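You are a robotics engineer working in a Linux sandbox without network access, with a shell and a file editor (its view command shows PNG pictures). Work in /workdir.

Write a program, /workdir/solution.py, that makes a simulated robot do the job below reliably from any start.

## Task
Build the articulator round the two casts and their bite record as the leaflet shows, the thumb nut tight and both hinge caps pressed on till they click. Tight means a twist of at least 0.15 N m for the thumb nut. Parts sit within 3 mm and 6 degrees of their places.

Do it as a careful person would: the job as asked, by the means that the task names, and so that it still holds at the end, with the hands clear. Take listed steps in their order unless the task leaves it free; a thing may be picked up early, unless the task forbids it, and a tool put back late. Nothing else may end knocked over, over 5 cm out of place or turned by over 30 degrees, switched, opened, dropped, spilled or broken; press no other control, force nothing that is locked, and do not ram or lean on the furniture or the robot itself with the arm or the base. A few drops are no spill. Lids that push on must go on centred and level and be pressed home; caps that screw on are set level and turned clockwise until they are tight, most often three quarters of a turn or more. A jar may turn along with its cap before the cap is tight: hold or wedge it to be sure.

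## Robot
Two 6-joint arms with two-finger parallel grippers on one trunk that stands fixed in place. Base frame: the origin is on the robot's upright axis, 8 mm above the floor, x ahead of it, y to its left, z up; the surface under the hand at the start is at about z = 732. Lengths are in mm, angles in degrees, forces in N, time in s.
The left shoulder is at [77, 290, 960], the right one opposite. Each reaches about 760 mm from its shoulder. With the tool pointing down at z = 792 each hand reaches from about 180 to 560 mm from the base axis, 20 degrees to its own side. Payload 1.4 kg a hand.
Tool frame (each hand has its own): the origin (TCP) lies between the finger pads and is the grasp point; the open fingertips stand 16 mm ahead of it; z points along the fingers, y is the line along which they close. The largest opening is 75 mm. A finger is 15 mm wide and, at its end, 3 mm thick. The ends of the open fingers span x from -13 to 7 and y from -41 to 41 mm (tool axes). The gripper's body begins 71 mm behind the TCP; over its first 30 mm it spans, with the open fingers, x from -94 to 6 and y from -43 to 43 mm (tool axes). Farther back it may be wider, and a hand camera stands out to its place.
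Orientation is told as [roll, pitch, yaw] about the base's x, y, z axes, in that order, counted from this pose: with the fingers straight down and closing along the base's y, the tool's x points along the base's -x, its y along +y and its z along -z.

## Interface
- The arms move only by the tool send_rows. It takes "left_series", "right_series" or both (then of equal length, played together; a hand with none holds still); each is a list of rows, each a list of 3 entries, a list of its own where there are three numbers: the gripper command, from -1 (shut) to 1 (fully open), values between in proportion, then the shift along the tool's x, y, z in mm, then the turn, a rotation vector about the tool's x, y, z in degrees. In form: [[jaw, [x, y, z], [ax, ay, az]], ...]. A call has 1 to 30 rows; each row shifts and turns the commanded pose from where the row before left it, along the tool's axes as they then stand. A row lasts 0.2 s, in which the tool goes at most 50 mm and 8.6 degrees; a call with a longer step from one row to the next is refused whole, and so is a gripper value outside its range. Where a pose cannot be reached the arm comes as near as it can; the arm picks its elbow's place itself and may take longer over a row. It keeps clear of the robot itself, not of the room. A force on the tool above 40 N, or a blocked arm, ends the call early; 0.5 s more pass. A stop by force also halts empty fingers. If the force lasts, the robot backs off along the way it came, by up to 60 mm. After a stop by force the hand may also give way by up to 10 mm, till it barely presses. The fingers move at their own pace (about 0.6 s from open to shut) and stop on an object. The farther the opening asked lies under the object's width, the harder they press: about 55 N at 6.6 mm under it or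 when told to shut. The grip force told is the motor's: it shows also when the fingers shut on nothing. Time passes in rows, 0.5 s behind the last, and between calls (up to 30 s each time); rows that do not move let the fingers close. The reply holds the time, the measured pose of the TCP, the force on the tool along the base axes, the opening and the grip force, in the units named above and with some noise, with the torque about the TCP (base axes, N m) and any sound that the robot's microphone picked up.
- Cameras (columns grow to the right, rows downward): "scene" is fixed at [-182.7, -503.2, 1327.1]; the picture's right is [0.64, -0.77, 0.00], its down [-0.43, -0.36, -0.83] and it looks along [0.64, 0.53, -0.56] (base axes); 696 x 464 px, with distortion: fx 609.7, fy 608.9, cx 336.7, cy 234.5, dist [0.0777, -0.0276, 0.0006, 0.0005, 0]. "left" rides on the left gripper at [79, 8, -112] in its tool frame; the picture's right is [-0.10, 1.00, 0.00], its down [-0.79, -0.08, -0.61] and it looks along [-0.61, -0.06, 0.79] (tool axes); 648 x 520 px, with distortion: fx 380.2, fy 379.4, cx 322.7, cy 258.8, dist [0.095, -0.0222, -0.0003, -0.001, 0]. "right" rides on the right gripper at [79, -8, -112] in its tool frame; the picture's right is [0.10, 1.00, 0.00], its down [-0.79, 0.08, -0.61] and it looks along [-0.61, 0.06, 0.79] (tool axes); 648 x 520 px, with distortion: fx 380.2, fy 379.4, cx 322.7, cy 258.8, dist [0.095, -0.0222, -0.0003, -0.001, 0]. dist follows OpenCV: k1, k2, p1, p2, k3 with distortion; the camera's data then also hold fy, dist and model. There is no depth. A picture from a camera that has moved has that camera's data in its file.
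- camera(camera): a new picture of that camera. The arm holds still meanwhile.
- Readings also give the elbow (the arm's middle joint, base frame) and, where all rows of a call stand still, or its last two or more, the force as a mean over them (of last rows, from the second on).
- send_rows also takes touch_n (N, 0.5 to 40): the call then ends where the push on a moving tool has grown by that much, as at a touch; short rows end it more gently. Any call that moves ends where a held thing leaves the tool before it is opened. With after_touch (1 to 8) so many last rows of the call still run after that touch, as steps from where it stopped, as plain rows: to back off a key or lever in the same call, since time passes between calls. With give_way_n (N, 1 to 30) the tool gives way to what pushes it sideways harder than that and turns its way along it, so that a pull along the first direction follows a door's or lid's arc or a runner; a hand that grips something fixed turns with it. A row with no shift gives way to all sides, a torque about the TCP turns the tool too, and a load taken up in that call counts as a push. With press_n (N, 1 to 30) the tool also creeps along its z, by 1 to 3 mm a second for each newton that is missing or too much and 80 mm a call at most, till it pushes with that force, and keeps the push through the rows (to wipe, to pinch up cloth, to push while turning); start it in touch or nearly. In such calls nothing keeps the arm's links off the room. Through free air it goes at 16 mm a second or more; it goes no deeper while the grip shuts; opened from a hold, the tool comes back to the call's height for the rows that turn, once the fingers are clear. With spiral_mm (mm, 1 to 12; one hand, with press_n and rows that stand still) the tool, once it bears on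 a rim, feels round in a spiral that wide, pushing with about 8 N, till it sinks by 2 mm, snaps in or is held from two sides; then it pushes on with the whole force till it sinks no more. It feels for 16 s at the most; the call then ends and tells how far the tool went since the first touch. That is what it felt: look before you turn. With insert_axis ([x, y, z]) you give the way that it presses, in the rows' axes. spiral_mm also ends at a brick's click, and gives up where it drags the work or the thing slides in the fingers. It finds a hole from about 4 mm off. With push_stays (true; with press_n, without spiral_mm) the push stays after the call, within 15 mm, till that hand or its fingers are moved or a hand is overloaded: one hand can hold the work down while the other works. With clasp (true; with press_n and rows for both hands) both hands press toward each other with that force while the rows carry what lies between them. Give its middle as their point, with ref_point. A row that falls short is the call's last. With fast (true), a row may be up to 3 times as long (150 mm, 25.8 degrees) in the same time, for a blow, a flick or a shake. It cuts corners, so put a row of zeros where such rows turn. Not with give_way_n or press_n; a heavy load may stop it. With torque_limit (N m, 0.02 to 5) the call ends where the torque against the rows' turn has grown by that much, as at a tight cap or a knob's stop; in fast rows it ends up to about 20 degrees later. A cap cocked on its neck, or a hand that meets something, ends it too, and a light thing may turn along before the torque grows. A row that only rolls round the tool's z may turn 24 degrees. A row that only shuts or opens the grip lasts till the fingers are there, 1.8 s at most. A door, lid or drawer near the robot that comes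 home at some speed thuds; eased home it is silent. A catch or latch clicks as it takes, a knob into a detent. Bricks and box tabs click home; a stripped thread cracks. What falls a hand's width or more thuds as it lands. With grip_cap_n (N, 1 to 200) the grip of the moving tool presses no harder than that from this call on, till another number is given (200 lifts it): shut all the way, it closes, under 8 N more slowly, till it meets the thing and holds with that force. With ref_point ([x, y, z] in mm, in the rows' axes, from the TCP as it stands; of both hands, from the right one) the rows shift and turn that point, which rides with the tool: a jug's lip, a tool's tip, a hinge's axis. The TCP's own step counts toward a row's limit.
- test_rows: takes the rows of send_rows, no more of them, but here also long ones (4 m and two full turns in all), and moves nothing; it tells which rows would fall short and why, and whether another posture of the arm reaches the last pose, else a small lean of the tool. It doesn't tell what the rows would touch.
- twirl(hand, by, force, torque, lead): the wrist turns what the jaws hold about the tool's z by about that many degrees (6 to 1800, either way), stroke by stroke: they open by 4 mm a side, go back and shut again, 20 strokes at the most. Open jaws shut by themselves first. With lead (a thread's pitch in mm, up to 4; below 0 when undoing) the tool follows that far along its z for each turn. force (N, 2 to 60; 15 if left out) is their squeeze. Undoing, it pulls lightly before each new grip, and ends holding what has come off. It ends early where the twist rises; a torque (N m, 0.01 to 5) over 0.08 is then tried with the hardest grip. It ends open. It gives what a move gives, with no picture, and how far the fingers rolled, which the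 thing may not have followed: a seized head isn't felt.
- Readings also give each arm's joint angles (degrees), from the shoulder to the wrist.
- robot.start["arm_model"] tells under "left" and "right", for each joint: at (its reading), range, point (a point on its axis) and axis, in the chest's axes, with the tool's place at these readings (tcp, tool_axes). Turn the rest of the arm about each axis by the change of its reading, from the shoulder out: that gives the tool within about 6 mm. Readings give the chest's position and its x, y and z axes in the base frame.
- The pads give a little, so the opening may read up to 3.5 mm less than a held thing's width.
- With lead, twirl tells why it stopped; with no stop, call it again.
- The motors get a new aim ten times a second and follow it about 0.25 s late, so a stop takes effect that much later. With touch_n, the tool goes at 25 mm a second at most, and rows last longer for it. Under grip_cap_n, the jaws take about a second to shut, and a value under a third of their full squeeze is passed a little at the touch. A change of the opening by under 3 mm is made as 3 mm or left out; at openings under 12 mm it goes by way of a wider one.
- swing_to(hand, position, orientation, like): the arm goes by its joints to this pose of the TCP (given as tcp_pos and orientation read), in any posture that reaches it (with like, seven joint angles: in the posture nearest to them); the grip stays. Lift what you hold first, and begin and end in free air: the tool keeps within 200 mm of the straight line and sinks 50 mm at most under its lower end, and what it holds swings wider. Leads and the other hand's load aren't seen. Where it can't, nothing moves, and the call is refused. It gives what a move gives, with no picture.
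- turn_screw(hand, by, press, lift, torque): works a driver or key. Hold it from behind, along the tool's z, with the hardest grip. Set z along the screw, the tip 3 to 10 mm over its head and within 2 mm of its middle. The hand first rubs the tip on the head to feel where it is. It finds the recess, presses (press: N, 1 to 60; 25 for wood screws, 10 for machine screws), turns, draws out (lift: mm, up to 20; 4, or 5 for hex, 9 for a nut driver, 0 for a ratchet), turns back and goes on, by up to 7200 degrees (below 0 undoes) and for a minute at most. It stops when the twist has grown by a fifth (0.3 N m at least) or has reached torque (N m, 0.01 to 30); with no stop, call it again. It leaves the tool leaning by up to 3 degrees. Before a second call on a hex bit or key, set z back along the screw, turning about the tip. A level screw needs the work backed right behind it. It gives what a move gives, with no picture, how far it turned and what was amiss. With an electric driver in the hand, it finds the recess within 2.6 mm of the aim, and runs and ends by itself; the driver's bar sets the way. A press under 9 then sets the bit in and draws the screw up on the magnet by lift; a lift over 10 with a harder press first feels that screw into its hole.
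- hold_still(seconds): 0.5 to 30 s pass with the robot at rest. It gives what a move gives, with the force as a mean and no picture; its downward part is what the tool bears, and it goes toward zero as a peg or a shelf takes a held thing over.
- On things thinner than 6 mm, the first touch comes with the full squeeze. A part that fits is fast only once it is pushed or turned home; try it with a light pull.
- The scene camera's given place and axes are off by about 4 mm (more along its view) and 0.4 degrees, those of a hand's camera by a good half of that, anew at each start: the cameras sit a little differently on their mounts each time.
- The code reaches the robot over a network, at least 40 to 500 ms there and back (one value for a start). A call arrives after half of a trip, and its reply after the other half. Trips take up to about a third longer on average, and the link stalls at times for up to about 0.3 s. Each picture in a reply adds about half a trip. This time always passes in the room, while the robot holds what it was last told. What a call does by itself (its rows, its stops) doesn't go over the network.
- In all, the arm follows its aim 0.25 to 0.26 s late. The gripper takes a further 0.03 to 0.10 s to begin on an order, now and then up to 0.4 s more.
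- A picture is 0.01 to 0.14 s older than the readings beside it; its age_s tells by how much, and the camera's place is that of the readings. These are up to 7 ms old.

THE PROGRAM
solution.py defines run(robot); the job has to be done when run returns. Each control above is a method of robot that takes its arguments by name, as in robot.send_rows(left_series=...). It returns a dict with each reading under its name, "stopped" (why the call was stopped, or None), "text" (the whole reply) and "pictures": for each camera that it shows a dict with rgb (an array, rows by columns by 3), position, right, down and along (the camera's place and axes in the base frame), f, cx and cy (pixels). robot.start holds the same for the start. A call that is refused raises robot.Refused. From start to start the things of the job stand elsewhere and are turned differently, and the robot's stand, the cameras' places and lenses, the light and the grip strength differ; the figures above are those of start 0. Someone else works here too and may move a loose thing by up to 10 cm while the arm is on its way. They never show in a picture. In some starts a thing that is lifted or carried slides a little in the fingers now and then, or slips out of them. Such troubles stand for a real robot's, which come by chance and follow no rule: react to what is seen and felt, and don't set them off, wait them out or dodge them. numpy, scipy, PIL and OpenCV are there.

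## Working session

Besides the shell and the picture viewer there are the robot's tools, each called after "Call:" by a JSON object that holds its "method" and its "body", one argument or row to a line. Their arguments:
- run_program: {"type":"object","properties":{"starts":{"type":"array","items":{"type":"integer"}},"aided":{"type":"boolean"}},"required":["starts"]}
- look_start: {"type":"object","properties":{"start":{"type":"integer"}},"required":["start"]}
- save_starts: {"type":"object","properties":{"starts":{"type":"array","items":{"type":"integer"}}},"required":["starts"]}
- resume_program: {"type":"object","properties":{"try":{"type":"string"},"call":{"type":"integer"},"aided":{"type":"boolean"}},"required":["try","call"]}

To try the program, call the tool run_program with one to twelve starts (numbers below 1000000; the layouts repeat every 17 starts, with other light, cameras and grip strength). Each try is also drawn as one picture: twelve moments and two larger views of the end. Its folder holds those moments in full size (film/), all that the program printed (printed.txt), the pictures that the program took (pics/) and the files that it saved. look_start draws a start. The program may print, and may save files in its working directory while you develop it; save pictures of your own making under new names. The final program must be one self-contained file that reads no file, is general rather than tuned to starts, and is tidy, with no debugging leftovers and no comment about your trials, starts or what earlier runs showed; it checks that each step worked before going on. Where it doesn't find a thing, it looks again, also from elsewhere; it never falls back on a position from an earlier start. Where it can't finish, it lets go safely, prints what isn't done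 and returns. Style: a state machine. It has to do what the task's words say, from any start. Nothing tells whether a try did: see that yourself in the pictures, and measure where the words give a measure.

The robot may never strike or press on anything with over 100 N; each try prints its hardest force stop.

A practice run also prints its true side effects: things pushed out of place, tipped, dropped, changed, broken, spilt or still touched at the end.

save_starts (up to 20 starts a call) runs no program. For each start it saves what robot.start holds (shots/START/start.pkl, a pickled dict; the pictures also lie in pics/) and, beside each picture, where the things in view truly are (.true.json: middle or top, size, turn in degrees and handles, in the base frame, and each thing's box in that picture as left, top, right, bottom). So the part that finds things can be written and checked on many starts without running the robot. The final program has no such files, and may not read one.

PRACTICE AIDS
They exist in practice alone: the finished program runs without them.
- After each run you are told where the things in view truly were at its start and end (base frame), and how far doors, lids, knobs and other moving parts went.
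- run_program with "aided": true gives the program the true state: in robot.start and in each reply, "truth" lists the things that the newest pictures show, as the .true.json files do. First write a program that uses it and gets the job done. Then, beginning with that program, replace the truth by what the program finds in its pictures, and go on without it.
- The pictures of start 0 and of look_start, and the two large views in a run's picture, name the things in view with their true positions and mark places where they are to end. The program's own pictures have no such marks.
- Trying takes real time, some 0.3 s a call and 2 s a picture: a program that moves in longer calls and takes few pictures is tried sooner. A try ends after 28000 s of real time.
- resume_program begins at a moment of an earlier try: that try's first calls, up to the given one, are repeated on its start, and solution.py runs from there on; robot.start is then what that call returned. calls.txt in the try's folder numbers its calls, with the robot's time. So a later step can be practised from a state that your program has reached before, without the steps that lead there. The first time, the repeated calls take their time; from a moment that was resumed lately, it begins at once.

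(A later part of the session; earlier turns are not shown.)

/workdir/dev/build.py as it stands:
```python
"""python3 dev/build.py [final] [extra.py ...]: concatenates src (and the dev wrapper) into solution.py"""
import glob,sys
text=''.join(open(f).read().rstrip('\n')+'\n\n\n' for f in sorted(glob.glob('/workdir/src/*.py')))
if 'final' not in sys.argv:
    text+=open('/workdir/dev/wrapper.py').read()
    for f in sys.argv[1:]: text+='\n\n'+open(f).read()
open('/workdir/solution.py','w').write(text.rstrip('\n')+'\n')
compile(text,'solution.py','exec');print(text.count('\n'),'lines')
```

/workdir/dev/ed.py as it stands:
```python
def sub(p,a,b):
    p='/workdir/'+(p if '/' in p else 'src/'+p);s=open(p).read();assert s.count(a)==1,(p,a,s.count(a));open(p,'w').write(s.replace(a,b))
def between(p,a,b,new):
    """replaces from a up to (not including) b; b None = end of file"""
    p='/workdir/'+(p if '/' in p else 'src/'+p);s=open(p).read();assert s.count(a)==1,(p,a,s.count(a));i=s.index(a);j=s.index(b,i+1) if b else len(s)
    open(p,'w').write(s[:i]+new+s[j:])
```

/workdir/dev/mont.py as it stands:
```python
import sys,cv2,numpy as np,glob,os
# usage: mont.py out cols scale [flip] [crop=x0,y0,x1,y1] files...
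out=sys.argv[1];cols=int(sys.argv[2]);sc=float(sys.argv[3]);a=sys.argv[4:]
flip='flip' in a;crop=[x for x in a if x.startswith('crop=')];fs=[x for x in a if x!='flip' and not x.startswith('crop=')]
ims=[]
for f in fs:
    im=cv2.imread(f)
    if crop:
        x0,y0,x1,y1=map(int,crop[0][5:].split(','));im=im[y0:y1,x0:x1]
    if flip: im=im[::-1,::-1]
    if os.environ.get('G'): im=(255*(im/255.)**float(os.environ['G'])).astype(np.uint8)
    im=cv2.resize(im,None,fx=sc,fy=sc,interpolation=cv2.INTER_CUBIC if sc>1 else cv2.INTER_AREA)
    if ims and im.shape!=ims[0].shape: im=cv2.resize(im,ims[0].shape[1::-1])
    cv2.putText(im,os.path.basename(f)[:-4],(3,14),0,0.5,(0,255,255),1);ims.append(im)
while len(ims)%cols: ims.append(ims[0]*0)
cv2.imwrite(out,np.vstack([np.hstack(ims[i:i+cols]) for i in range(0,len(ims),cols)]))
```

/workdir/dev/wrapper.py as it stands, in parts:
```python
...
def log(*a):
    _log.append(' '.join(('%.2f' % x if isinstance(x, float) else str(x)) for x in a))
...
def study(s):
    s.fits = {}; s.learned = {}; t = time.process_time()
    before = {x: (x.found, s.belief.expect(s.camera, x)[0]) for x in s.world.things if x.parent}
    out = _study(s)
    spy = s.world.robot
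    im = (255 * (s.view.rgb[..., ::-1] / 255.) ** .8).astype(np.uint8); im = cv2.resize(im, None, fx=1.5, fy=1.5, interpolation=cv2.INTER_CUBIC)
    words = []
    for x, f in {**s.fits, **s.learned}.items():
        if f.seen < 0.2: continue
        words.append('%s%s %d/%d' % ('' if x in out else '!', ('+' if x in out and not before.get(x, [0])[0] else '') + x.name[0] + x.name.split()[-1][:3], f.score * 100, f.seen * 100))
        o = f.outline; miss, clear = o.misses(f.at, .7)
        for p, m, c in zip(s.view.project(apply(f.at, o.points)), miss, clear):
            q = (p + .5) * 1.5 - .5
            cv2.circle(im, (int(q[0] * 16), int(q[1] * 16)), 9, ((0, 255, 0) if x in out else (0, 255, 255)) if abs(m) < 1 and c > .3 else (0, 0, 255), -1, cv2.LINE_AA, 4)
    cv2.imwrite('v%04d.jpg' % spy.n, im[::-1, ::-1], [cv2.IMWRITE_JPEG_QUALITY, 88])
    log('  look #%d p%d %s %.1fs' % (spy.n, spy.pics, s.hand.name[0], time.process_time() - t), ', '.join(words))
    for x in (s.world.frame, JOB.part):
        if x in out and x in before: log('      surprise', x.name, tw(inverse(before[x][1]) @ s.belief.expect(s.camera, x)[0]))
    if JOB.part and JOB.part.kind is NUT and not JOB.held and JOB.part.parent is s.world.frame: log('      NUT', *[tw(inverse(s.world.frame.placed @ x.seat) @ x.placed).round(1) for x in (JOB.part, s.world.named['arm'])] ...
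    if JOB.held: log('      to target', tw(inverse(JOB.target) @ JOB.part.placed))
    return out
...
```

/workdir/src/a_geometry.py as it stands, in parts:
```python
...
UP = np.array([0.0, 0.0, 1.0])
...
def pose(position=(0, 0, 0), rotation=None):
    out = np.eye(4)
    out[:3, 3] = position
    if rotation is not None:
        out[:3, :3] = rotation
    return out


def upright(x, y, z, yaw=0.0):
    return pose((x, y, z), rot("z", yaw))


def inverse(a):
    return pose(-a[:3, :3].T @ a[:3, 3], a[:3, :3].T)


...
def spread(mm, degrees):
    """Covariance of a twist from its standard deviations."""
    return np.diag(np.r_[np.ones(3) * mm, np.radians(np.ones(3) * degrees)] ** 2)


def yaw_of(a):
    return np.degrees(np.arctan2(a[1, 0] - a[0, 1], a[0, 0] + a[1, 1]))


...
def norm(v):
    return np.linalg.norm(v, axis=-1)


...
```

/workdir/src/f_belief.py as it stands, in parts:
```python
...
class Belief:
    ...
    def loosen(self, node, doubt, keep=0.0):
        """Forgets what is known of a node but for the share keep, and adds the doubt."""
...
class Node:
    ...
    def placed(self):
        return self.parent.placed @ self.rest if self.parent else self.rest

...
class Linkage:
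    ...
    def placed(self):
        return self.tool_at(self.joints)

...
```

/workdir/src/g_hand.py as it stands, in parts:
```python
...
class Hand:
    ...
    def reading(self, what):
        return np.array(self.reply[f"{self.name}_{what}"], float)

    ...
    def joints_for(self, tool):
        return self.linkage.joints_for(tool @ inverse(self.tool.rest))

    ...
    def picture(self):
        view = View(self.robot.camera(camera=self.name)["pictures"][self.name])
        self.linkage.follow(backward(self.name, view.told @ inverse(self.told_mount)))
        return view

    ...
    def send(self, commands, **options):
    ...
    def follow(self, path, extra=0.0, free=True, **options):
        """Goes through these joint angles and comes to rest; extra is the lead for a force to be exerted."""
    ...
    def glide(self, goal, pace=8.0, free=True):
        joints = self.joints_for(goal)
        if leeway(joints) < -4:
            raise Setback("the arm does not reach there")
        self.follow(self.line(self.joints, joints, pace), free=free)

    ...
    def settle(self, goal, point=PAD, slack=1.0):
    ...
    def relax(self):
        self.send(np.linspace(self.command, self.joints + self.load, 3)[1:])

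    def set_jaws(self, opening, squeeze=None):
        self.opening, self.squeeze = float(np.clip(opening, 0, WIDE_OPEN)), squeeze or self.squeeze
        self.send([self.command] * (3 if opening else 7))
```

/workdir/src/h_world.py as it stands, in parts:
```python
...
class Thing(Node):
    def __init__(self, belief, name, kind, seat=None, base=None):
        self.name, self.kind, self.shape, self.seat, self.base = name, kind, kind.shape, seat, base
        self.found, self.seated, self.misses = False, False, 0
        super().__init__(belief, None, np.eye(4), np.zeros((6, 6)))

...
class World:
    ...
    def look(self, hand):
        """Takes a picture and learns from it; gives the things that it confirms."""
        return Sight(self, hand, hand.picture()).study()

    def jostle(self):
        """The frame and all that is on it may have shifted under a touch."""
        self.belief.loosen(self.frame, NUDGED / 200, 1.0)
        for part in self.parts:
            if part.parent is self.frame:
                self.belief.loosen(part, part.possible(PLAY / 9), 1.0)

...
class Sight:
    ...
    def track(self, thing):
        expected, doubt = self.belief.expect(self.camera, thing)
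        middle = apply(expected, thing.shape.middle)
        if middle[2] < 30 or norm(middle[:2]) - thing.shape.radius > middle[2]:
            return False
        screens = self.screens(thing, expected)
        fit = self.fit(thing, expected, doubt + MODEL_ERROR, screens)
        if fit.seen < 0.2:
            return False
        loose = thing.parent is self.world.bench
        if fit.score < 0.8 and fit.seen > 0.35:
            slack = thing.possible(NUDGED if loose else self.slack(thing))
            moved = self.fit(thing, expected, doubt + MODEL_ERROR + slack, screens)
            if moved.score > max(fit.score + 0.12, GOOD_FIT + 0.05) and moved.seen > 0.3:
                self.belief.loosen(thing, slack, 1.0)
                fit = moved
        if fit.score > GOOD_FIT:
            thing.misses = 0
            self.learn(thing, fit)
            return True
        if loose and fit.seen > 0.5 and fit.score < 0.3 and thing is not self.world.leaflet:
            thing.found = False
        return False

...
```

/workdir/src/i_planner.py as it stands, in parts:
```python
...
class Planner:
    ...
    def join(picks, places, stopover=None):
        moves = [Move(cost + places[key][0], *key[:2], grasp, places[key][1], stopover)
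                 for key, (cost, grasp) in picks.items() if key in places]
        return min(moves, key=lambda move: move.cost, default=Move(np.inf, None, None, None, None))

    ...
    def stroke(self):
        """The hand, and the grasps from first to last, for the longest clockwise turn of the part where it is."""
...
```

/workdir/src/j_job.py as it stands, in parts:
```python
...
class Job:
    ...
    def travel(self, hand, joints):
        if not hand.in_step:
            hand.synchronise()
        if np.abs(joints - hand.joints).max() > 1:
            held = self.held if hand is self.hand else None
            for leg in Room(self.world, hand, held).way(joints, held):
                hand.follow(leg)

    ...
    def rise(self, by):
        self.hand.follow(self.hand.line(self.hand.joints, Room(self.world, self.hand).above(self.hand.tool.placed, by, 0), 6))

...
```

```bash
cd /workdir && python3 dev/mont.py /tmp/m.png 2 0.8 runs/015_start4/v0045.jpg runs/015_start4/v0049.jpg runs/015_start4/v0052.jpg runs/015_start4/v0070.jpg; sed -n 1,62p runs/015_start4/log.txt | grep -v follow | cut -c1-200
```

```text
PREPARE  #0 t=0 cpu=0
    jaws #3 (38,) 37.40 0.1 F [-0.5  0.2  0. ]
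    jaws #5 (75.0,) 74.90 0.1 F [ 0.5 -0.5  0.5]
    jaws #9 (38,) 36.90 0.0 F [ 0.  -0.7  1. ]
    jaws #11 (75.0,) 74.90 0.2 F [-0.3 -0.2  1.2]
SURVEY  #12 t=18 cpu=0
  look #14 p5 l 1.2s +ffra 92/100, +llea 85/42, +ssta 78/100, +itab 87/99, +lcas 95/99, +aarm 61/82, +tnut 98/99
  look #16 p6 l 0.2s ffra 93/57, llea 85/76, ssta 96/68, itab 88/99, lcas 95/100, lpos 80/90, rpos 77/82, aarm 74/24, tnut 98/99, ipin 92/85
      surprise frame [-0.07 -1.26  0.02 -0.18 -0.12  0.15]
  look #18 p7 l 0.3s ffra 90/93, llea 85/23, ssta 91/35, lcas 85/43, rpos 85/34, aarm 57/76, tnut 96/65, +ucas 71/100
      surprise frame [-1.03  1.43 -0.43  0.19  0.2  -0.04]
  look #20 p8 l 0.3s ffra 85/69, llea 84/28, itab 96/99, lcas 95/99, ucas 71/100, aarm 67/31, tnut 95/99, +brec 96/100
      surprise frame [-1.94 -2.07 -1.65  0.08  0.46  0.11]
  look #22 p9 l 0.2s ffra 95/65, llea 82/83, itab 91/99, lcas 93/99, tnut 98/30, +mpla 90/73
      surprise frame [ 0.75  0.75  0.44  0.03 -0.04  0.03]
  look #25 p10 r 0.3s ffra 93/97, llea 83/58, ssta 97/77, itab 94/60, lcas 92/92, lpos 80/91, rpos 79/62, aarm 72/84, tnut 94/99, +lcap 94/100
      surprise frame [-1.91 13.55 14.06  1.98 -1.63 -0.95]
  look #27 p11 r 0.3s ffra 96/61, llea 86/83, ssta 97/81, itab 89/55, lcas 93/56, lpos 77/90, rpos 79/90, tnut 98/99, ipin 91/85
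      surprise frame [ 0.8  -1.84 -0.13 -0.16 -0.07  0.02]
  look #29 p12 r 0.2s ffra 90/69, llea 81/27, ssta 95/34, itab 92/99, lcas 95/99, ucas 62/34, lpos 80/90, aarm 67/100, tnut 94/99, lcap 99/100
      surprise frame [-0.93 -0.61 -0.35  0.    0.22 -0.12]
  look #31 p13 r 0.2s ffra 95/37, ssta 96/66, lpos 51/29, rpos 89/93, aarm 68/99, lcap 99/100, ipin 93/85, +rcap 99/100
      surprise frame [-0.71 -0.69 -0.26 -0.    0.23 -0.08]
  look #33 p14 r 0.3s llea 76/41, ssta 97/88, lpos 70/91, rpos 90/93, aarm 70/22, tnut 97/99, rcap 99/100, ipin 95/85
    frame True False [453.2 102.8 752.4] -91.3 0.1
    leaflet True False [701.  104.8 866.5] -92.0 0.1
    stand True False [ 555.7 -210.9  751.8] -80.1 0.1
    incisal table True False [662.1 381.  747.7] -89.9 0.0
    mounting plate True False [494.8 426.7 746.8] 75.2 0.0
    lower cast True False [533.4 246.6 756.1] 55.3 0.1
    bite record True False [341.8 382.5 742.3] -79.8 0.0
    upper cast True False [360.3 251.9 766.7] -41.0 0.0
    left post True False [ 547.5 -161.5  802.7] -80.3 0.2
    right post True False [ 564.6 -260.   802.6] -80.7 0.1
    arm True False [383.9 -87.3 742.8] -64.8 0.1
    thumb nut True False [539.6 -68.3 743.6] -90.0 0.0
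    left cap True False [ 421.7 -314.8  744.2] -90.0 0.0
    right cap True False [ 694.5 -283.8  744.2] -90.0 0.0
    incisal pin True False [ 557.3 -212.8  798.9] -80.1 2.4
    bench 736.81
CHOOSE  #33 t=58 cpu=4
PLAN incisal table #33 t=58 cpu=4
    left Grip(width=30, low=10, x=0.0, yaw=0.0, cost=0.0) tilt 46 cost 4.0 
APPROACH incisal table #33 t=58 cpu=4
    jaws #35 (46.0,) 46.00 0.0 F [ 0.5 -0.4  0.3]
  look #38 p15 l 0.1s itab 91/99
```

View /tmp/m.png

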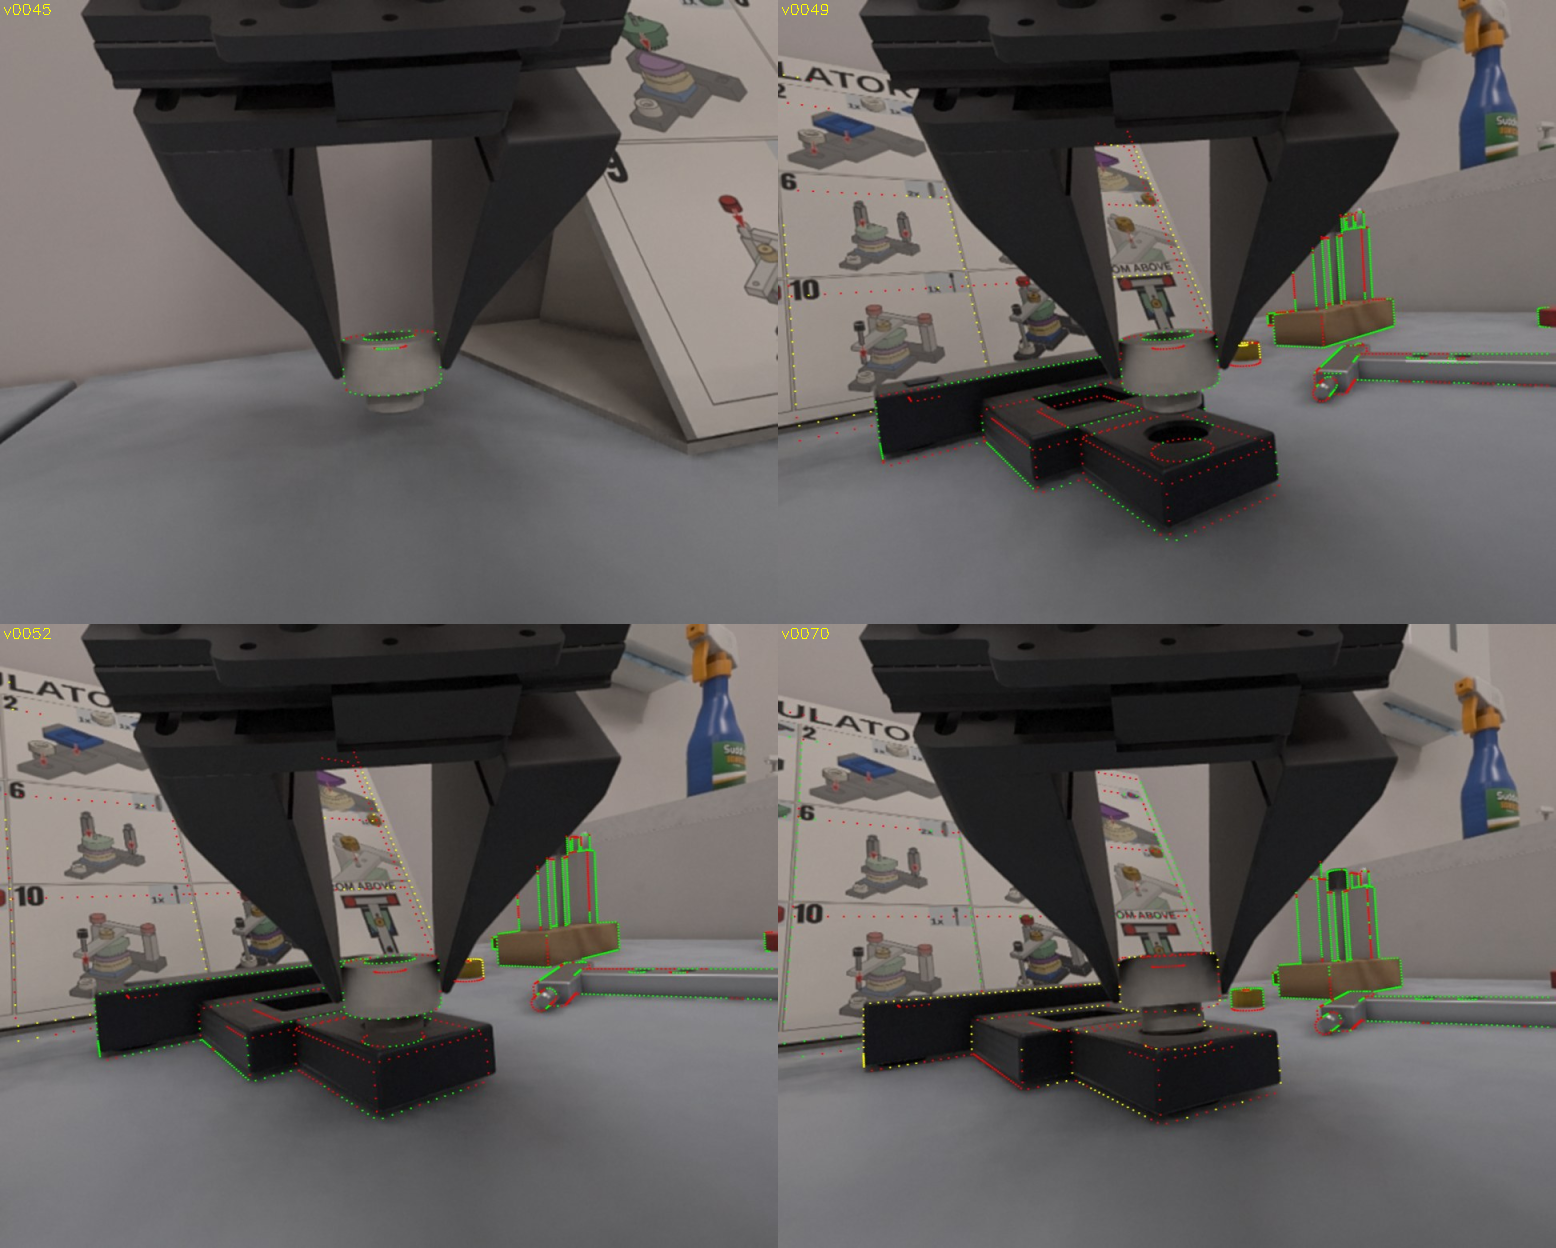

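```bash
cd /workdir && awk '/^PLAN right post/{p=1} /^INSERT right post/{p=0} p' runs/015_start1/log.txt | cut -c1-200 | grep -v creep; ls runs/015_start1/v03[3-8]*; python3 dev/mont.py /tmp/m.png 2 0.85 runs/015_start1/v0365.jpg runs/015_start1/v0380.jpg; for s in 0 1 2 3 5; do echo start $s; grep -B1 "^RELEASE" runs/015_start$s/log.txt | grep -o "h [-0-9.]*$\|^RELEASE [a-z ]*" | tr '\n' ' '; echo; done
```

```text
PLAN right post #342 t=608 cpu=16
    right Grip(width=18, low=72, x=0.0, yaw=0.0, cost=0.0) tilt 36 cost 2.3 
APPROACH right post #342 t=608 cpu=16
    jaws #344 (34.0,) 33.50 0.1 F [-0.5 -0.9 -0.6]
    follow #345 r 10 [481.  74. 914.] q [ 49.  40.  73.  27. 120.  44.] err [ 0.17 -0.91 -0.7  -0.18 -0.27  0.32] load [ 0.07 -0.62 -0.52  0.05 -0.41 -0.01] fr [0.45 1.67 0.98 0.91 0.96 0.67]
    follow #346 r 15 [ 481. -245.  895.] q [ 10.  14. 113.  16. 101.  23.] err [ 0.08 -1.06  0.42 -0.43 -0.6   0.12] load [ 0.02 -0.07 -0.75  0.28 -0.08 -0.07] fr [0.46 1.52 0.92 0.84 0.87 0.68]
    follow #347 r 5 [ 540. -239.  889.] q [ 10.  27.  96.  21. 101.  23.] err [-0.03 -0.03  0.25 -0.29 -0.28 -0.03] load [ 0.03 -0.05 -0.88  0.44  0.01 -0.06] fr [0.46 1.52 0.95 0.89 0.85 0.68]
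  look #348 p56 r 0.1s ssta 97/37, rpos 90/78, ipin 92/85
      surprise right post [-1.66 -1.88 -0.21 -0.36  0.24  0.73]
GRIP right post #348 t=622 cpu=16
    follow #351 r 9 [ 541. -240.  840.] q [ 10.  32. 101.  12. 101.  22.] err [ 0.23  0.48 -0.59  0.3   0.05  0.03] load [-0.05 -0.31 -0.56  0.13 -0.02 -0.1 ] fr [0.48 1.45 1.04 0.94 0.85 0.69]
  look #352 p57 r 0.2s ssta 94/47, rpos 84/92, ipin 83/73
      surprise right post [-0.42 -0.99  0.18 -0.1   0.09  0.2 ]
    jaws #357 (0, 40) 17.60 32.2 F [-1.6  0.6 -0.3]
LIFT right post #357 t=639 cpu=16
    follow #358 r 7 [ 538. -243.  873.] q [ 10.  28.  98.  18. 102.  22.] err [-0.02 -0.01  0.43 -0.13 -0.05 -0.05] load [-0.09 -0.31 -0.78  0.1   0.05 -0.1 ] fr [0.48 1.45 1.11 0.91 0.8  0.69]
  look #359 p58 r 0.2s ssta 96/45, rpos 88/88, ipin 91/85
      surprise right post [ 0.62 -0.45  0.46 -0.26 -0.28 -0.15]
      to target [  18.39 -239.8    39.4    -0.57    0.14  -12.12]
CARRY right post #359 t=642 cpu=16
    follow #360 r 5 [ 477. -249.  904.] q [ 10.  13. 111.  20. 102.  23.] err [ 0.14 -0.25  0.07  0.41 -0.11  0.05] load [-0.14 -0.17 -0.81 -0.13  0.09 -0.12] fr [0.47 1.41 1.1  0.84 0.81 0.69]
    follow #361 r 10 [471. -33. 905.] q [ 38.  30.  87.  31. 109.  36.] err [ 0.31  0.69 -1.3   0.74 -0.13  0.17] load [-0.31 -0.55 -0.26 -0.53  0.16 -0.21] fr [0.42 1.31 0.95 0.73 0.82 0.66]
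    follow #362 r 5 [522.  -5. 870.] q [ 37.  45.  71.  32. 109.  36.] err [-0.22 -0.02  0.16 -0.42 -0.02 -0.09] load [-0.24 -0.54 -0.35 -0.39  0.16 -0.18] fr [0.4  1.31 0.98 0.77 0.82 0.65]
runs/015_start1/v0342.jpg
runs/015_start1/v0348.jpg
runs/015_start1/v0352.jpg
runs/015_start1/v0359.jpg
runs/015_start1/v0363.jpg
runs/015_start1/v0365.jpg
runs/015_start1/v0380.jpg
start 0
h 0.15 RELEASE incisal table  h 0.47 RELEASE mounting plate  h -0.82 RELEASE lower cast  h 0.33 RELEASE bite record  h -0.51 RELEASE upper cast  h -0.18 RELEASE left post  h 0.11 RELEASE left post  h 0.71 RELEASE right post  h 1.33 RELEASE arm  h 4.06 RELEASE thumb nut  
start 1
h -0.57 RELEASE incisal table  h -0.46 RELEASE mounting plate  h -0.07 RELEASE lower cast  h -0.39 RELEASE bite record  h -0.51 RELEASE upper cast  h -0.34 RELEASE left post  
start 2
h -1.25 RELEASE incisal table  h -1.57 RELEASE mounting plate  h -0.20 RELEASE lower cast  h -0.24 RELEASE bite record  h -0.66 RELEASE bite record  h -0.20 RELEASE upper cast  h -1.34 RELEASE left post  h -0.72 RELEASE right post  h -0.81 RELEASE arm  h 3.84 RELEASE thumb nut  
start 3
h -0.59 RELEASE incisal table  h -1.08 RELEASE mounting plate  h -0.52 RELEASE lower cast  h -1.19 RELEASE bite record  h 0.20 RELEASE upper cast  h -1.29 RELEASE left post  h -1.21 RELEASE right post  h -2.12 RELEASE arm  h -0.15 RELEASE arm  h 3.72 RELEASE thumb nut  
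start 5
h -0.01 RELEASE incisal table  h 0.01 RELEASE mounting plate  h 0.14 RELEASE lower cast  h -0.10 RELEASE bite record  h -0.18 RELEASE upper cast  h -0.06 RELEASE left post  h -0.62 RELEASE right post  h 0.62 RELEASE arm  h -0.13 RELEASE arm  h 4.10 RELEASE thumb nut  
```

View /tmp/m.png

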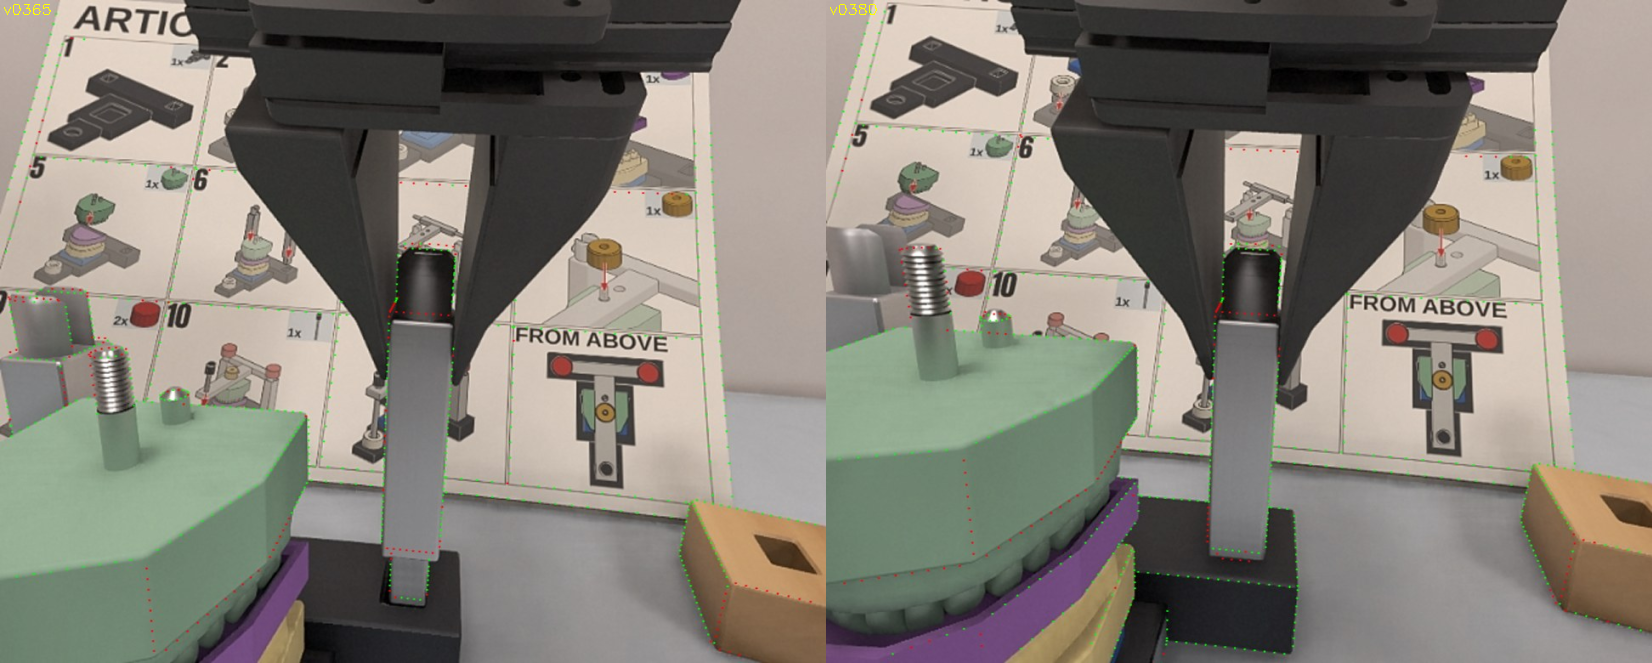

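```bash
cd /workdir/dev && python3 - <<'E'
from ed import *
sub('h_world.py',"self.found, self.seated, self.misses = False, False, 0","self.found = self.seated = self.fastened = False")
sub('h_world.py',"            thing.misses = 0\n","")
sub('dev/wrapper.py',"for x in (JOB.part, s.world.named['arm'])])","for x in (JOB.part, s.world.named['arm'], s.world.named['upper cast'], s.world.named['bite record'])])")
E
cat > /workdir/dev/x_res.py <<'E'
RESUME='/workdir/runs/015_start0/s0458_tighten.pkl'
Thing.fastened=False
E
cd /workdir; python3 dev/build.py dev/x_res.py; python3 - <<'E'
import pickle
c=pickle.load(open('/workdir/runs/015_start1/calls.pkl','rb'))
print(c[364][0],c[364][1]); 
for k,v in c[364][2].items(): print(k,str(v)[:900])
E
ls runs/015_start1/pics | head -8; cat runs/015_start1/pics/$(ls runs/015_start1/pics | grep json | tail -1)
```

```text
1907 lines
camera {'camera': 'right'}
stopped None
text taken
taken 
truth [{'name': 'incisal table', 'centre': [400.0, 57.0, 759.0], 'size': [30.0, 30.0, 22.0], 'yaw': -74.0, 'tilt': 0, 'foot_top_z': [748.0, 770.0]}, {'name': 'mounting plate', 'centre': [471.0, 57.0, 758.0], 'size': [54.0, 54.0, 20.0], 'yaw': -90.0, 'tilt': 0, 'foot_top_z': [748.0, 768.0]}, {'name': 'yellow lower cast', 'centre': [471.0, 57.0, 781.0], 'size': [58.0, 57.0, 40.0], 'yaw': -90.0, 'tilt': 0, 'foot_top_z': [761.0, 801.0]}, {'name': 'bite record', 'centre': [470.0, 57.0, 802.0], 'size': [63.0, 48.0, 11.0], 'yaw': -90.0, 'tilt': 0, 'foot_top_z': [797.0, 808.0]}, {'name': 'green upper cast', 'centre': [473.0, 56.0, 834.0], 'size': [58.0, 57.0, 60.0], 'yaw': -90.0, 'tilt': 0, 'foot_top_z': [804.0, 864.0]}, {'name': 'fork post', 'centre': [528.0, 112.0, 803.0], 'size': [18.0, 22.0, 114.0], 'yaw': -90.0, 'tilt': 0, 'foot_top_z': [746.0, 860.0]},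 {'name': 'fork post', 'centre': [527.0, 1.0
000_left.json
000_left.png
000_right.json
000_right.png
000_scene.json
000_scene.png
005_left.json
005_left.png
{"position": [391.8, 1.9, 881.5], "right": [-0.0296, 0.9989, 0.0385], "down": [0.2415, -0.0302, 0.97], "along": [0.9699, 0.038, -0.2404], "f": 380.2, "cx": 322.7, "cy": 258.8, "fy": 379.4, "dist": [0.095, -0.0222, -0.0003, -0.001, 0], "model": "radial", "age_s": 0.09}
```

Call:
{"method": "resume_program", "body": {
  "try": "015_start0",
  "call": 458,
  "aided": true
}}

```text
start 0: the program ran to its end; ended at 1110 s after 101 calls; force stops 0; side effects: none; picture: runs/016_start0/film.png
truly, at the start (base frame, mm): incisal table middle [336.0, 327.0, 743.0], turned -77.0 degrees; mounting plate middle [498.0, 230.0, 742.0], turned -176.0 degrees; yellow lower cast middle [255.0, 137.0, 752.0], turned 17.0 degrees; bite record middle [508.0, 323.0, 738.0], turned 77.0 degrees; green upper cast middle [317.0, 241.0, 763.0], turned -35.0 degrees; fork post middle [555.0, -164.0, 799.0], turned -102.0 degrees; fork post middle [534.0, -262.0, 799.0], turned -102.0 degrees; articulator arm middle [400.0, -92.0, 738.0], turned -83.0 degrees; incisal pin middle [545.0, -215.0, 795.0], turned -102.0 degrees; hinge cap middle [350.0, -237.0, 740.0], turned 122.0 degrees; hinge cap middle [283.0, -275.0, 740.0], turned 169.0 degrees; thumb nut middle [278.0, -18.0, 739.0], turned 134.0 degrees; articulator frame middle [402.0, 94.0, 746.0], turned -90.0 degrees; post stand middle [545.0, -213.0, 747.0], turned -102.0 degrees; articulator leaflet middle [653.0, 95.0, 865.0], turned -90.0 degrees
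truly, at the end (base frame, mm): incisal table middle [340.0, 94.0, 753.0], turned -127.0 degrees; mounting plate middle [411.0, 95.0, 752.0], turned -91.0 degrees; yellow lower cast middle [411.0, 95.0, 775.0], turned -91.0 degrees; bite record middle [409.0, 96.0, 796.0], turned -95.0 degrees; green upper cast middle [413.0, 97.0, 828.0], turned -96.0 degrees; fork post middle [469.0, 150.0, 797.0], turned -90.0 degrees; fork post middle [469.0, 40.0, 798.0], turned -90.0 degrees; articulator arm middle [403.0, 96.0, 840.0], turned -90.0 degrees; incisal pin middle [544.0, -215.0, 795.0], turned -103.0 degrees; hinge cap middle [350.0, -237.0, 740.0], turned 122.0 degrees; hinge cap middle [283.0, -275.0, 740.0], turned 169.0 degrees; thumb nut middle [413.0, 97.0, 853.0], turned 135.0 degrees; articulator frame middle [402.0, 94.0, 746.0], turned -90.0 degrees; articulator leaflet middle [653.0, 95.0, 865.0], turned -90.0 degrees; disinfectant spray bottle middle [527.0, -555.0, 1015.0], turned -90.0 degrees; post stand middle [543.0, -213.0, 747.0], turned -103.0 degrees
tighten, thumb nut: stopped: stopped in row 27 (left hand): the held thing left the tool; the commanded pose is now the measured one
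calls 559 pics 12 clock 1110 cpu 7
```

```bash
cd /workdir && grep -v "surprise\|creep" runs/016_start0/log.txt | cut -c1-200 | sed 's/ load .*//' 
```

```text
TIGHTEN thumb nut #458 t=0 cpu=0
    jaws #459 (40.0,) 39.80 0.0 F [ 2.  -1.3 -0.1]
    follow #460 l 4 [419.  97. 891.] q [30. 36. 76. 62. 89.  1.] err [-0.02  0.1  -0.28  0.27 -0.24 -0.23]
  look #461 p1 l 0.5s ffra 93/31, ssta 92/31, mpla 76/35, lcas 96/42, brec 95/36, ucas 91/59, lpos 88/84, rpos 68/53, aarm 73/71, tnut 87/99
      NUT [ 1.8 -0.5  4.9  0.5  0.6 -0.3] [ 1.6 -0.4  0.2 -1.2 -0.1 -0.8] [ 1.7 -0.6  0.1 -0.4 -0.2 -0.6] [-0.3  0.4  0.6 -0.2  0.  -0.9]
    follow #462 l 3 [420.  97. 873.] q [30. 37. 79. 58. 90.  1.] err [ 0.07 -0.09 -0.11  0.03  0.14  0.16]
    follow #463 l 15 [421.  95. 870.] q [ 27.  34.  84.  67.  98. 110.] err [ 0.05  0.02 -0.26  0.11  0.14 -0.18]
  look #464 p2 l 0.5s ffra 89/39, itab 95/100, mpla 88/42, lcas 90/60, brec 89/43, ucas 74/48, rpos 77/81, aarm 72/72, tnut 85/100
      NUT [ 1.5 -0.8  5.4 -0.3  0.6 -0.3] [ 1.4 -0.8  0.3 -1.2 -0.1 -0.4] [ 1.5 -0.9  0.1 -0.2 -0.3 -0.5] [-0.2 -0.3  0.5 -0.2  0.  -0.5]
    jaws #467 (0, 12) 25.80 10.3 F [-1.8  0.3  0.4]
    follow #469 l 28 [420. 101. 870.] q [  32.   33.   86.   66.   82. -109.] err [-0.13 -0.17  0.01 -0.37  0.14  0.23]
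    jaws #471 (40.0,) 39.80 0.0 F [-1.9  0.7 -1.4]
    follow #473 l 29 [422.  94. 870.] q [ 27.  34.  83.  67.  97. 110.] err [-0.16  0.08 -0.25 -0.05 -0.08 -0.34]
  look #474 p3 l 0.4s ffra 88/44, itab 92/100, mpla 82/42, lcas 92/60, brec 85/43, ucas 74/49, lpos 92/20, rpos 78/83, aarm 66/71, tnut 87/100
      NUT [-0.2 -0.4  5.3 -1.1  0.7 -0.3] [ 1.1 -1.2  0.8 -1.  -0.3 -0.4] [-0.4  0.4 -0.1  0.1 -0.  -5.7] [-0.8 -0.2  0.5 -0.2  0.1 -2. ]
    jaws #477 (0, 12) 25.50 14.1 F [-0.8  1.3  0.2]
    follow #479 l 28 [421. 100. 869.] q [  32.   34.   85.   67.   82. -109.] err [-0.09 -0.1   0.16 -0.2  -0.11  0.33]
    jaws #481 (40.0,) 39.50 0.1 F [-0.4 -0.8 -1.8]
    follow #483 l 29 [418.  96. 870.] q [ 27.  34.  84.  67.  97. 111.] err [-0.15  0.3  -0.49  0.58 -0.13 -0.05]
  look #484 p4 l 0.4s ffra 88/42, itab 95/100, mpla 88/40, lcas 95/58, brec 95/39, ucas 68/49, rpos 76/80, aarm 68/73, tnut 85/100
      NUT [ 0.1  0.3  5.3 -1.7  0.9 -0.3] [ 1.3  0.2  0.7 -0.7 -0.1 -1.6] [ 0.2  1.4 -0.1  0.1  0.2 -7.2] [-0.5  0.4  0.5 -0.2  0.2 -3. ]
    jaws #486 (0, 12) 25.50 14.5 F [ 0.6 -1.   0.6]
    follow #488 l 28 [422. 101. 871.] q [  32.   33.   85.   66.   82. -108.] err [-0.27 -0.36  0.34 -0.33  0.14  0.33]
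    jaws #490 (40.0,) 40.50 0.1 F [ 1.1 -1.6  0. ]
    follow #492 l 29 [419.  97. 870.] q [ 27.  34.  84.  66.  97. 110.] err [-0.15 -0.01  0.05 -0.05 -0.13 -0.02]
  look #493 p5 l 0.4s ffra 89/43, itab 95/100, mpla 92/42, lcas 96/59, brec 92/41, ucas 78/49, rpos 79/79, aarm 70/72, tnut 84/100
      NUT [ 0.1  0.4  4.8 -2.1  0.9 -0.3] [ 1.1  0.6  0.6 -0.5 -0.1 -1.7] [ 0.4  1.6 -0.1  0.2  0.1 -7.6] [-0.3  0.5  0.4 -0.3  0.2 -3.3]
    jaws #494 (0, 12) 25.20 15.0 F [ 0.3 -0.5 -0.1]
    follow #496 l 28 [422. 100. 869.] q [  32.   34.   85.   67.   82. -108.] err [-0.33  0.11 -0.26  0.04  0.11  0.73]
    jaws #498 (40.0,) 40.20 0.0 F [-0.5 -1.2  0.4]
    follow #500 l 29 [419.  97. 869.] q [ 27.  34.  85.  66.  97. 110.] err [-0.19 -0.12  0.2  -0.09 -0.16 -0.05]
  look #501 p6 l 0.4s ffra 89/43, itab 93/100, mpla 90/42, lcas 94/59, brec 92/41, ucas 75/49, rpos 78/80, aarm 72/74, tnut 81/100
      NUT [ 0.3  0.2  4.1 -2.4  1.  -0.3] [ 1.   0.5  0.6 -0.3 -0.2 -1.7] [ 0.5  1.5 -0.1  0.3  0.1 -7.7] [-0.3  0.5  0.4 -0.3  0.2 -3.6]
    jaws #502 (0, 12) 25.00 13.7 F [ 0.3 -0.5  0.8]
    follow #504 l 28 [421. 101. 869.] q [  32.   33.   85.   66.   82. -109.] err [-0.29 -0.21  0.18 -0.14  0.07  0.17]
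    jaws #506 (40.0,) 40.00 0.0 F [-1.   0.1 -0.9]
    follow #508 l 29 [419.  97. 869.] q [ 27.  34.  84.  66.  97. 110.] err [-0.21 -0.08  0.14  0.   -0.2   0.11]
  look #509 p7 l 0.4s ffra 92/44, itab 94/100, mpla 89/42, lcas 95/59, brec 91/41, ucas 79/49, rpos 77/81, aarm 71/72, tnut 82/100
      NUT [ 0.2  0.2  3.6 -2.7  0.9 -0.3] [ 1.   0.6  0.6 -0.2 -0.1 -1.8] [ 0.5  1.6 -0.1  0.3  0.1 -7.8] [-0.4  0.5  0.4 -0.3  0.2 -3.8]
    jaws #510 (0, 12) 24.00 14.8 F [ 1.2 -0.7 -0.1]
    follow #512 l 28 [421. 100. 868.] q [  32.   34.   85.   66.   82. -108.] err [-0.43 -0.03 -0.09  0.   -0.06  0.55]
    jaws #514 (40.0,) 40.00 0.1 F [-0.8  0.9 -0.6]
    follow #516 l 29 [419.  98. 868.] q [ 27.  34.  84.  67.  97. 110.] err [-0.27  0.22 -0.4   0.58 -0.24 -0.09]
  look #517 p8 l 0.4s ffra 91/42, itab 94/100, mpla 90/42, lcas 95/59, brec 92/41, ucas 76/49, rpos 78/80, aarm 71/73, tnut 80/100
      NUT [ 0.2  0.2  2.8 -2.8  0.9 -0.3] [ 1.   0.6  0.5 -0.2 -0.2 -1.7] [ 0.6  1.6 -0.1  0.3  0.  -7.8] [-0.3  0.5  0.3 -0.3  0.2 -3.9]
    jaws #520 (0, 12) 23.80 13.7 F [-0.8  0.5 -0.2]
    follow #522 l 28 [422. 101. 868.] q [  32.   34.   85.   66.   82. -108.] err [-0.34 -0.09 -0.25  0.12 -0.11  0.52]
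    jaws #524 (40.0,) 39.80 0.1 F [0.5 0.1 0.6]
    follow #526 l 29 [420.  98. 868.] q [ 27.  34.  85.  66.  97. 110.] err [-0.29 -0.15  0.06 -0.1  -0.09 -0.1 ]
  look #527 p9 l 0.5s ffra 90/41, itab 92/100, mpla 87/42, lcas 94/59, brec 90/41, ucas 77/50, rpos 77/80, aarm 68/73, tnut 75/100
      NUT [ 0.3  0.2  2.3 -2.9  0.9 -0.3] [ 1.1  0.7  0.5 -0.1 -0.3 -1.8] [ 0.7  1.7 -0.1  0.3 -0.  -7.7] [-0.2  0.5  0.3 -0.4  0.1 -4.1]
    jaws #529 (0, 12) 24.00 11.3 F [-0.8  0.5 -0.4]
    follow #531 l 28 [422. 102. 866.] q [  32.   34.   85.   66.   82. -109.] err [-0.44  0.09 -0.27  0.08 -0.01  0.26]
    jaws #533 (40.0,) 40.00 0.0 F [ 0.9  0.3 -0.7]
    follow #535 l 29 [421.  99. 867.] q [ 27.  34.  84.  66.  97. 110.] err [-0.38  0.15 -0.27  0.27  0.02 -0.08]
  look #536 p10 l 0.4s ffra 90/39, itab 93/100, mpla 86/42, lcas 95/59, brec 91/41, ucas 80/50, rpos 79/78, aarm 71/73, tnut 77/100
      NUT [ 0.3  0.2  1.8 -2.9  0.8 -0.3] [ 1.   0.9  0.5 -0.1 -0.4 -2. ] [ 0.7  1.8 -0.1  0.2 -0.1 -8. ] [-0.2  0.6  0.3 -0.4  0.1 -4.4]
    jaws #540 (0, 12) 24.00 11.0 F [-0.6  0.5 -0.1]
    follow #542 l 28 [422. 101. 867.] q [  32.   34.   85.   66.   83. -109.] err [-0.29 -0.3   0.2  -0.2   0.49  0.37]
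    jaws #544 (40.0,) 40.00 0.1 F [-0.1  0.3 -0.1]
    follow #546 l 29 [420.  97. 867.] q [ 27.  34.  85.  66.  97. 110.] err [-0.05 -0.2   0.17 -0.23  0.02  0.06]
  look #547 p11 l 0.4s ffra 92/43, itab 90/100, mpla 90/42, lcas 95/59, brec 89/41, ucas 82/49, rpos 77/81, aarm 69/72, tnut 78/100
      NUT [ 0.1  0.3  1.3 -3.   0.7 -0.3] [ 0.9  0.8  0.5 -0.1 -0.4 -1.9] [ 0.8  1.9 -0.1  0.2 -0.2 -7.8] [-0.1  0.5  0.3 -0.4 -0.  -4.4]
    jaws #548 (0, 12) 24.00 10.7 F [0.2 0.  0. ]
    follow #550 l 28 [419. 101. 867.] q [  32.   34.   85.   66.   82. -108.] err [-0.19 -0.29  0.17  0.24  0.13  1.1 ]
    jaws #552 (40.0,) 40.20 0.1 F [0.3 0.2 0.2]
    follow #554 l 29 [419.  96. 866.] q [ 27.  34.  85.  66.  97. 110.] err [-0.07 -0.11  0.08 -0.01 -0.   -0.  ]
  look #555 p12 l 0.4s ffra 93/43, itab 96/100, mpla 87/42, lcas 95/59, brec 89/42, ucas 78/50, rpos 80/80, aarm 72/70, tnut 83/100
      NUT [-0.4  1.4  1.3 -3.1  0.4 -0.2] [ 0.8  1.9  0.5 -0.2 -0.3 -2.4] [ 0.7  2.8 -0.1 -0.1 -0.3 -8.4] [-0.3  1.   0.4 -0.5 -0.  -5.6]
    jaws #556 (0, 12) 24.80 12.0 F [ 0.7 -0.5  0.5]
   #557 send_rows {'stopped': 'stopped in row 27 (left hand): the held thing left the tool; the commanded pose is now the measured one', 'stopped in row 27 (left hand)': 'the held thing left the tool;
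  SETBACK Setback('stopped: stopped in row 27 (left hand): the held thing left the tool; the commanded pose is now the measured one')
RECOVER thumb nut #557 t=1106 cpu=7
    jaws #558 (40,) 39.80 0.0 F [0.  0.  0.2]
    follow #559 l 6 [419.  86. 896.] q [ 33.  34.  77.  69.  79. -80.] err [ 0.01  0.73 -1.33 -0.04  0.46  0.62]
FINISH thumb nut #559 t=1110 cpu=7
    frame True False [409.6  97.5 745.1] -89.8 0.4
    leaflet True False [659.5  98.8 859.2] -89.7 0.2
    stand True False [ 551.  -210.6  744.1] -101.9 0.4
    incisal table True True [347.2  97.3 750.8] -89.9 0.6
    mounting plate True True [418.3  97.1 750.7] -89.6 2.9
    lower cast True True [418.6  97.8 771.2] -90.3 2.5
    bite record True True [416.6  98.7 793.8] -95.4 0.7
    upper cast True True [419.2 100.5 824.7] -98.2 0.2
    left post True True [475.8 153.  793.5] -89.8 0.3
    right post True True [475.1  43.3 793.1] -89.1 0.9
    arm True True [409.9  99.5 838. ] -92.2 0.3
    thumb nut True False [419.   99.4 851.6] -90.0 3.3
    left cap True False [ 356.3 -235.6  737.2] -90.1 0.1
    right cap True False [ 290.3 -273.2  737.3] -90.0 0.1
    incisal pin True False [ 552.  -212.6  791.2] -101.9 2.2
    bench 730.22
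```

```bash
cd /workdir && cat > dev/x_nut2.py <<'E'
RESUME='/workdir/runs/015_start0/s0458_tighten.pkl'
Thing.fastened=False
def tr(job):
    t={x['name']:x for x in job.robot.truth}
    return ' | '.join('%s %s %d' % (k.split()[-1][:4], np.array(t[k]['centre']).astype(int), t[k]['yaw']) for k in ('thumb nut','green upper cast','bite record','articulator arm','articulator frame') if k in t)
def tighten(self):
    nut, world = self.part, self.world
    hand, grasps = Planner(world, nut).stroke()
    hand.set_jaws(self.move.opening)
    self.travel(hand, hand.joints_for(pose(nut.placed[:3, 3] + 24 * UP) @ grasps[len(grasps) // 2]))
    world.look(hand)
    hand.glide(pose(nut.placed[:3, 3] + 4 * UP) @ grasps[len(grasps) // 2])
    for i in range(9):
        back = [hand.joints_for(pose(nut.placed[:3, 3] + 2 * UP) @ grasp) for grasp in grasps]
        hand.follow(back[np.argmin(norm(back - hand.joints))::-1])
        world.jostle()
        world.belief.loosen(nut, spread([0, 0, 0.6], 0), 1.0)
        world.look(hand); log('TRUTH', tr(self))
        hand.settle(pose(nut.placed[:3, 3] + 0.5 * UP) @ grasps[0], slack=2)
        if i == 8: break
        hand.set_jaws(0, 12)
        self.stroke(grasps)
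        hand.relax()
        hand.set_jaws(self.move.opening)
    hand.set_jaws(0, 45)
    centre = nut.placed[:3, 3]; start = hand.tool.placed; angle = 0
    def go(step, way):
        nonlocal angle
        path = [hand.joints_for(pose(centre) @ upright(0, 0, 0, a) @ pose(-centre) @ start) for a in np.linspace(angle, angle + step, 3)[1:]]
        angle += step
        hand.send([p + hand.load + hand.friction * np.tanh((path[1] - path[0]) / 0.02) for p in path + path[-1:] * 2])
        hand.picture()
        lag = path[-1] - hand.joints
        log('X a %.1f real %.1f' % (angle, yaw_of(hand.tool.placed @ inverse(start))), 'lag', lag, 'T', hand.reading('torque'), tr(self), hand.reply.get('sound', ''))
        return lag[5]
    while angle > -215:
        if abs(go(-8, -1)) > 0.7: break
    while angle > -220:
        if abs(go(-2, -1)) > 1.9: break
    for _ in range(9): go(1.5, 1)
    for _ in range(9): go(-1.5, 1)
    for _ in range(6): go(1.5, 1)
    hand.relax(); hand.set_jaws(40); world.jostle(); world.look(hand); log('TRUTH', tr(self))
    self.rise(24)
    return None
Job.tighten = tighten
E
python3 dev/build.py dev/x_nut2.py
```

```text
1951 lines
```

Call:
{"method": "resume_program", "body": {
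  "try": "015_start0",
  "call": 458,
  "aided": true
}}

```text
start 0: the program ran to its end; ended at 1192 s after 269 calls; force stops 0; side effects: none; picture: runs/017_start0/film.png
truly, at the start (base frame, mm): incisal table middle [336.0, 327.0, 743.0], turned -77.0 degrees; mounting plate middle [498.0, 230.0, 742.0], turned -176.0 degrees; yellow lower cast middle [255.0, 137.0, 752.0], turned 17.0 degrees; bite record middle [508.0, 323.0, 738.0], turned 77.0 degrees; green upper cast middle [317.0, 241.0, 763.0], turned -35.0 degrees; fork post middle [555.0, -164.0, 799.0], turned -102.0 degrees; fork post middle [534.0, -262.0, 799.0], turned -102.0 degrees; articulator arm middle [400.0, -92.0, 738.0], turned -83.0 degrees; incisal pin middle [545.0, -215.0, 795.0], turned -102.0 degrees; hinge cap middle [350.0, -237.0, 740.0], turned 122.0 degrees; hinge cap middle [283.0, -275.0, 740.0], turned 169.0 degrees; thumb nut middle [278.0, -18.0, 739.0], turned 134.0 degrees; articulator frame middle [402.0, 94.0, 746.0], turned -90.0 degrees; post stand middle [545.0, -213.0, 747.0], turned -102.0 degrees; articulator leaflet middle [653.0, 95.0, 865.0], turned -90.0 degrees
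truly, at the end (base frame, mm): incisal table middle [340.0, 94.0, 753.0], turned -127.0 degrees; mounting plate middle [411.0, 94.0, 752.0], turned -90.0 degrees; yellow lower cast middle [411.0, 95.0, 775.0], turned -90.0 degrees; bite record middle [408.0, 96.0, 796.0], turned -91.0 degrees; green upper cast middle [410.0, 96.0, 828.0], turned -94.0 degrees; fork post middle [468.0, 150.0, 797.0], turned -91.0 degrees; fork post middle [468.0, 39.0, 797.0], turned -90.0 degrees; articulator arm middle [401.0, 95.0, 840.0], turned -90.0 degrees; incisal pin middle [544.0, -215.0, 795.0], turned -103.0 degrees; hinge cap middle [350.0, -237.0, 740.0], turned 122.0 degrees; hinge cap middle [283.0, -275.0, 740.0], turned 169.0 degrees; thumb nut middle [410.0, 96.0, 854.0], turned -42.0 degrees; articulator frame middle [402.0, 94.0, 746.0], turned -90.0 degrees; articulator leaflet middle [653.0, 95.0, 865.0], turned -90.0 degrees; disinfectant spray bottle middle [527.0, -555.0, 1015.0], turned -90.0 degrees; post stand middle [543.0, -213.0, 747.0], turned -103.0 degrees
calls 727 pics 103 clock 1192 cpu 7
```

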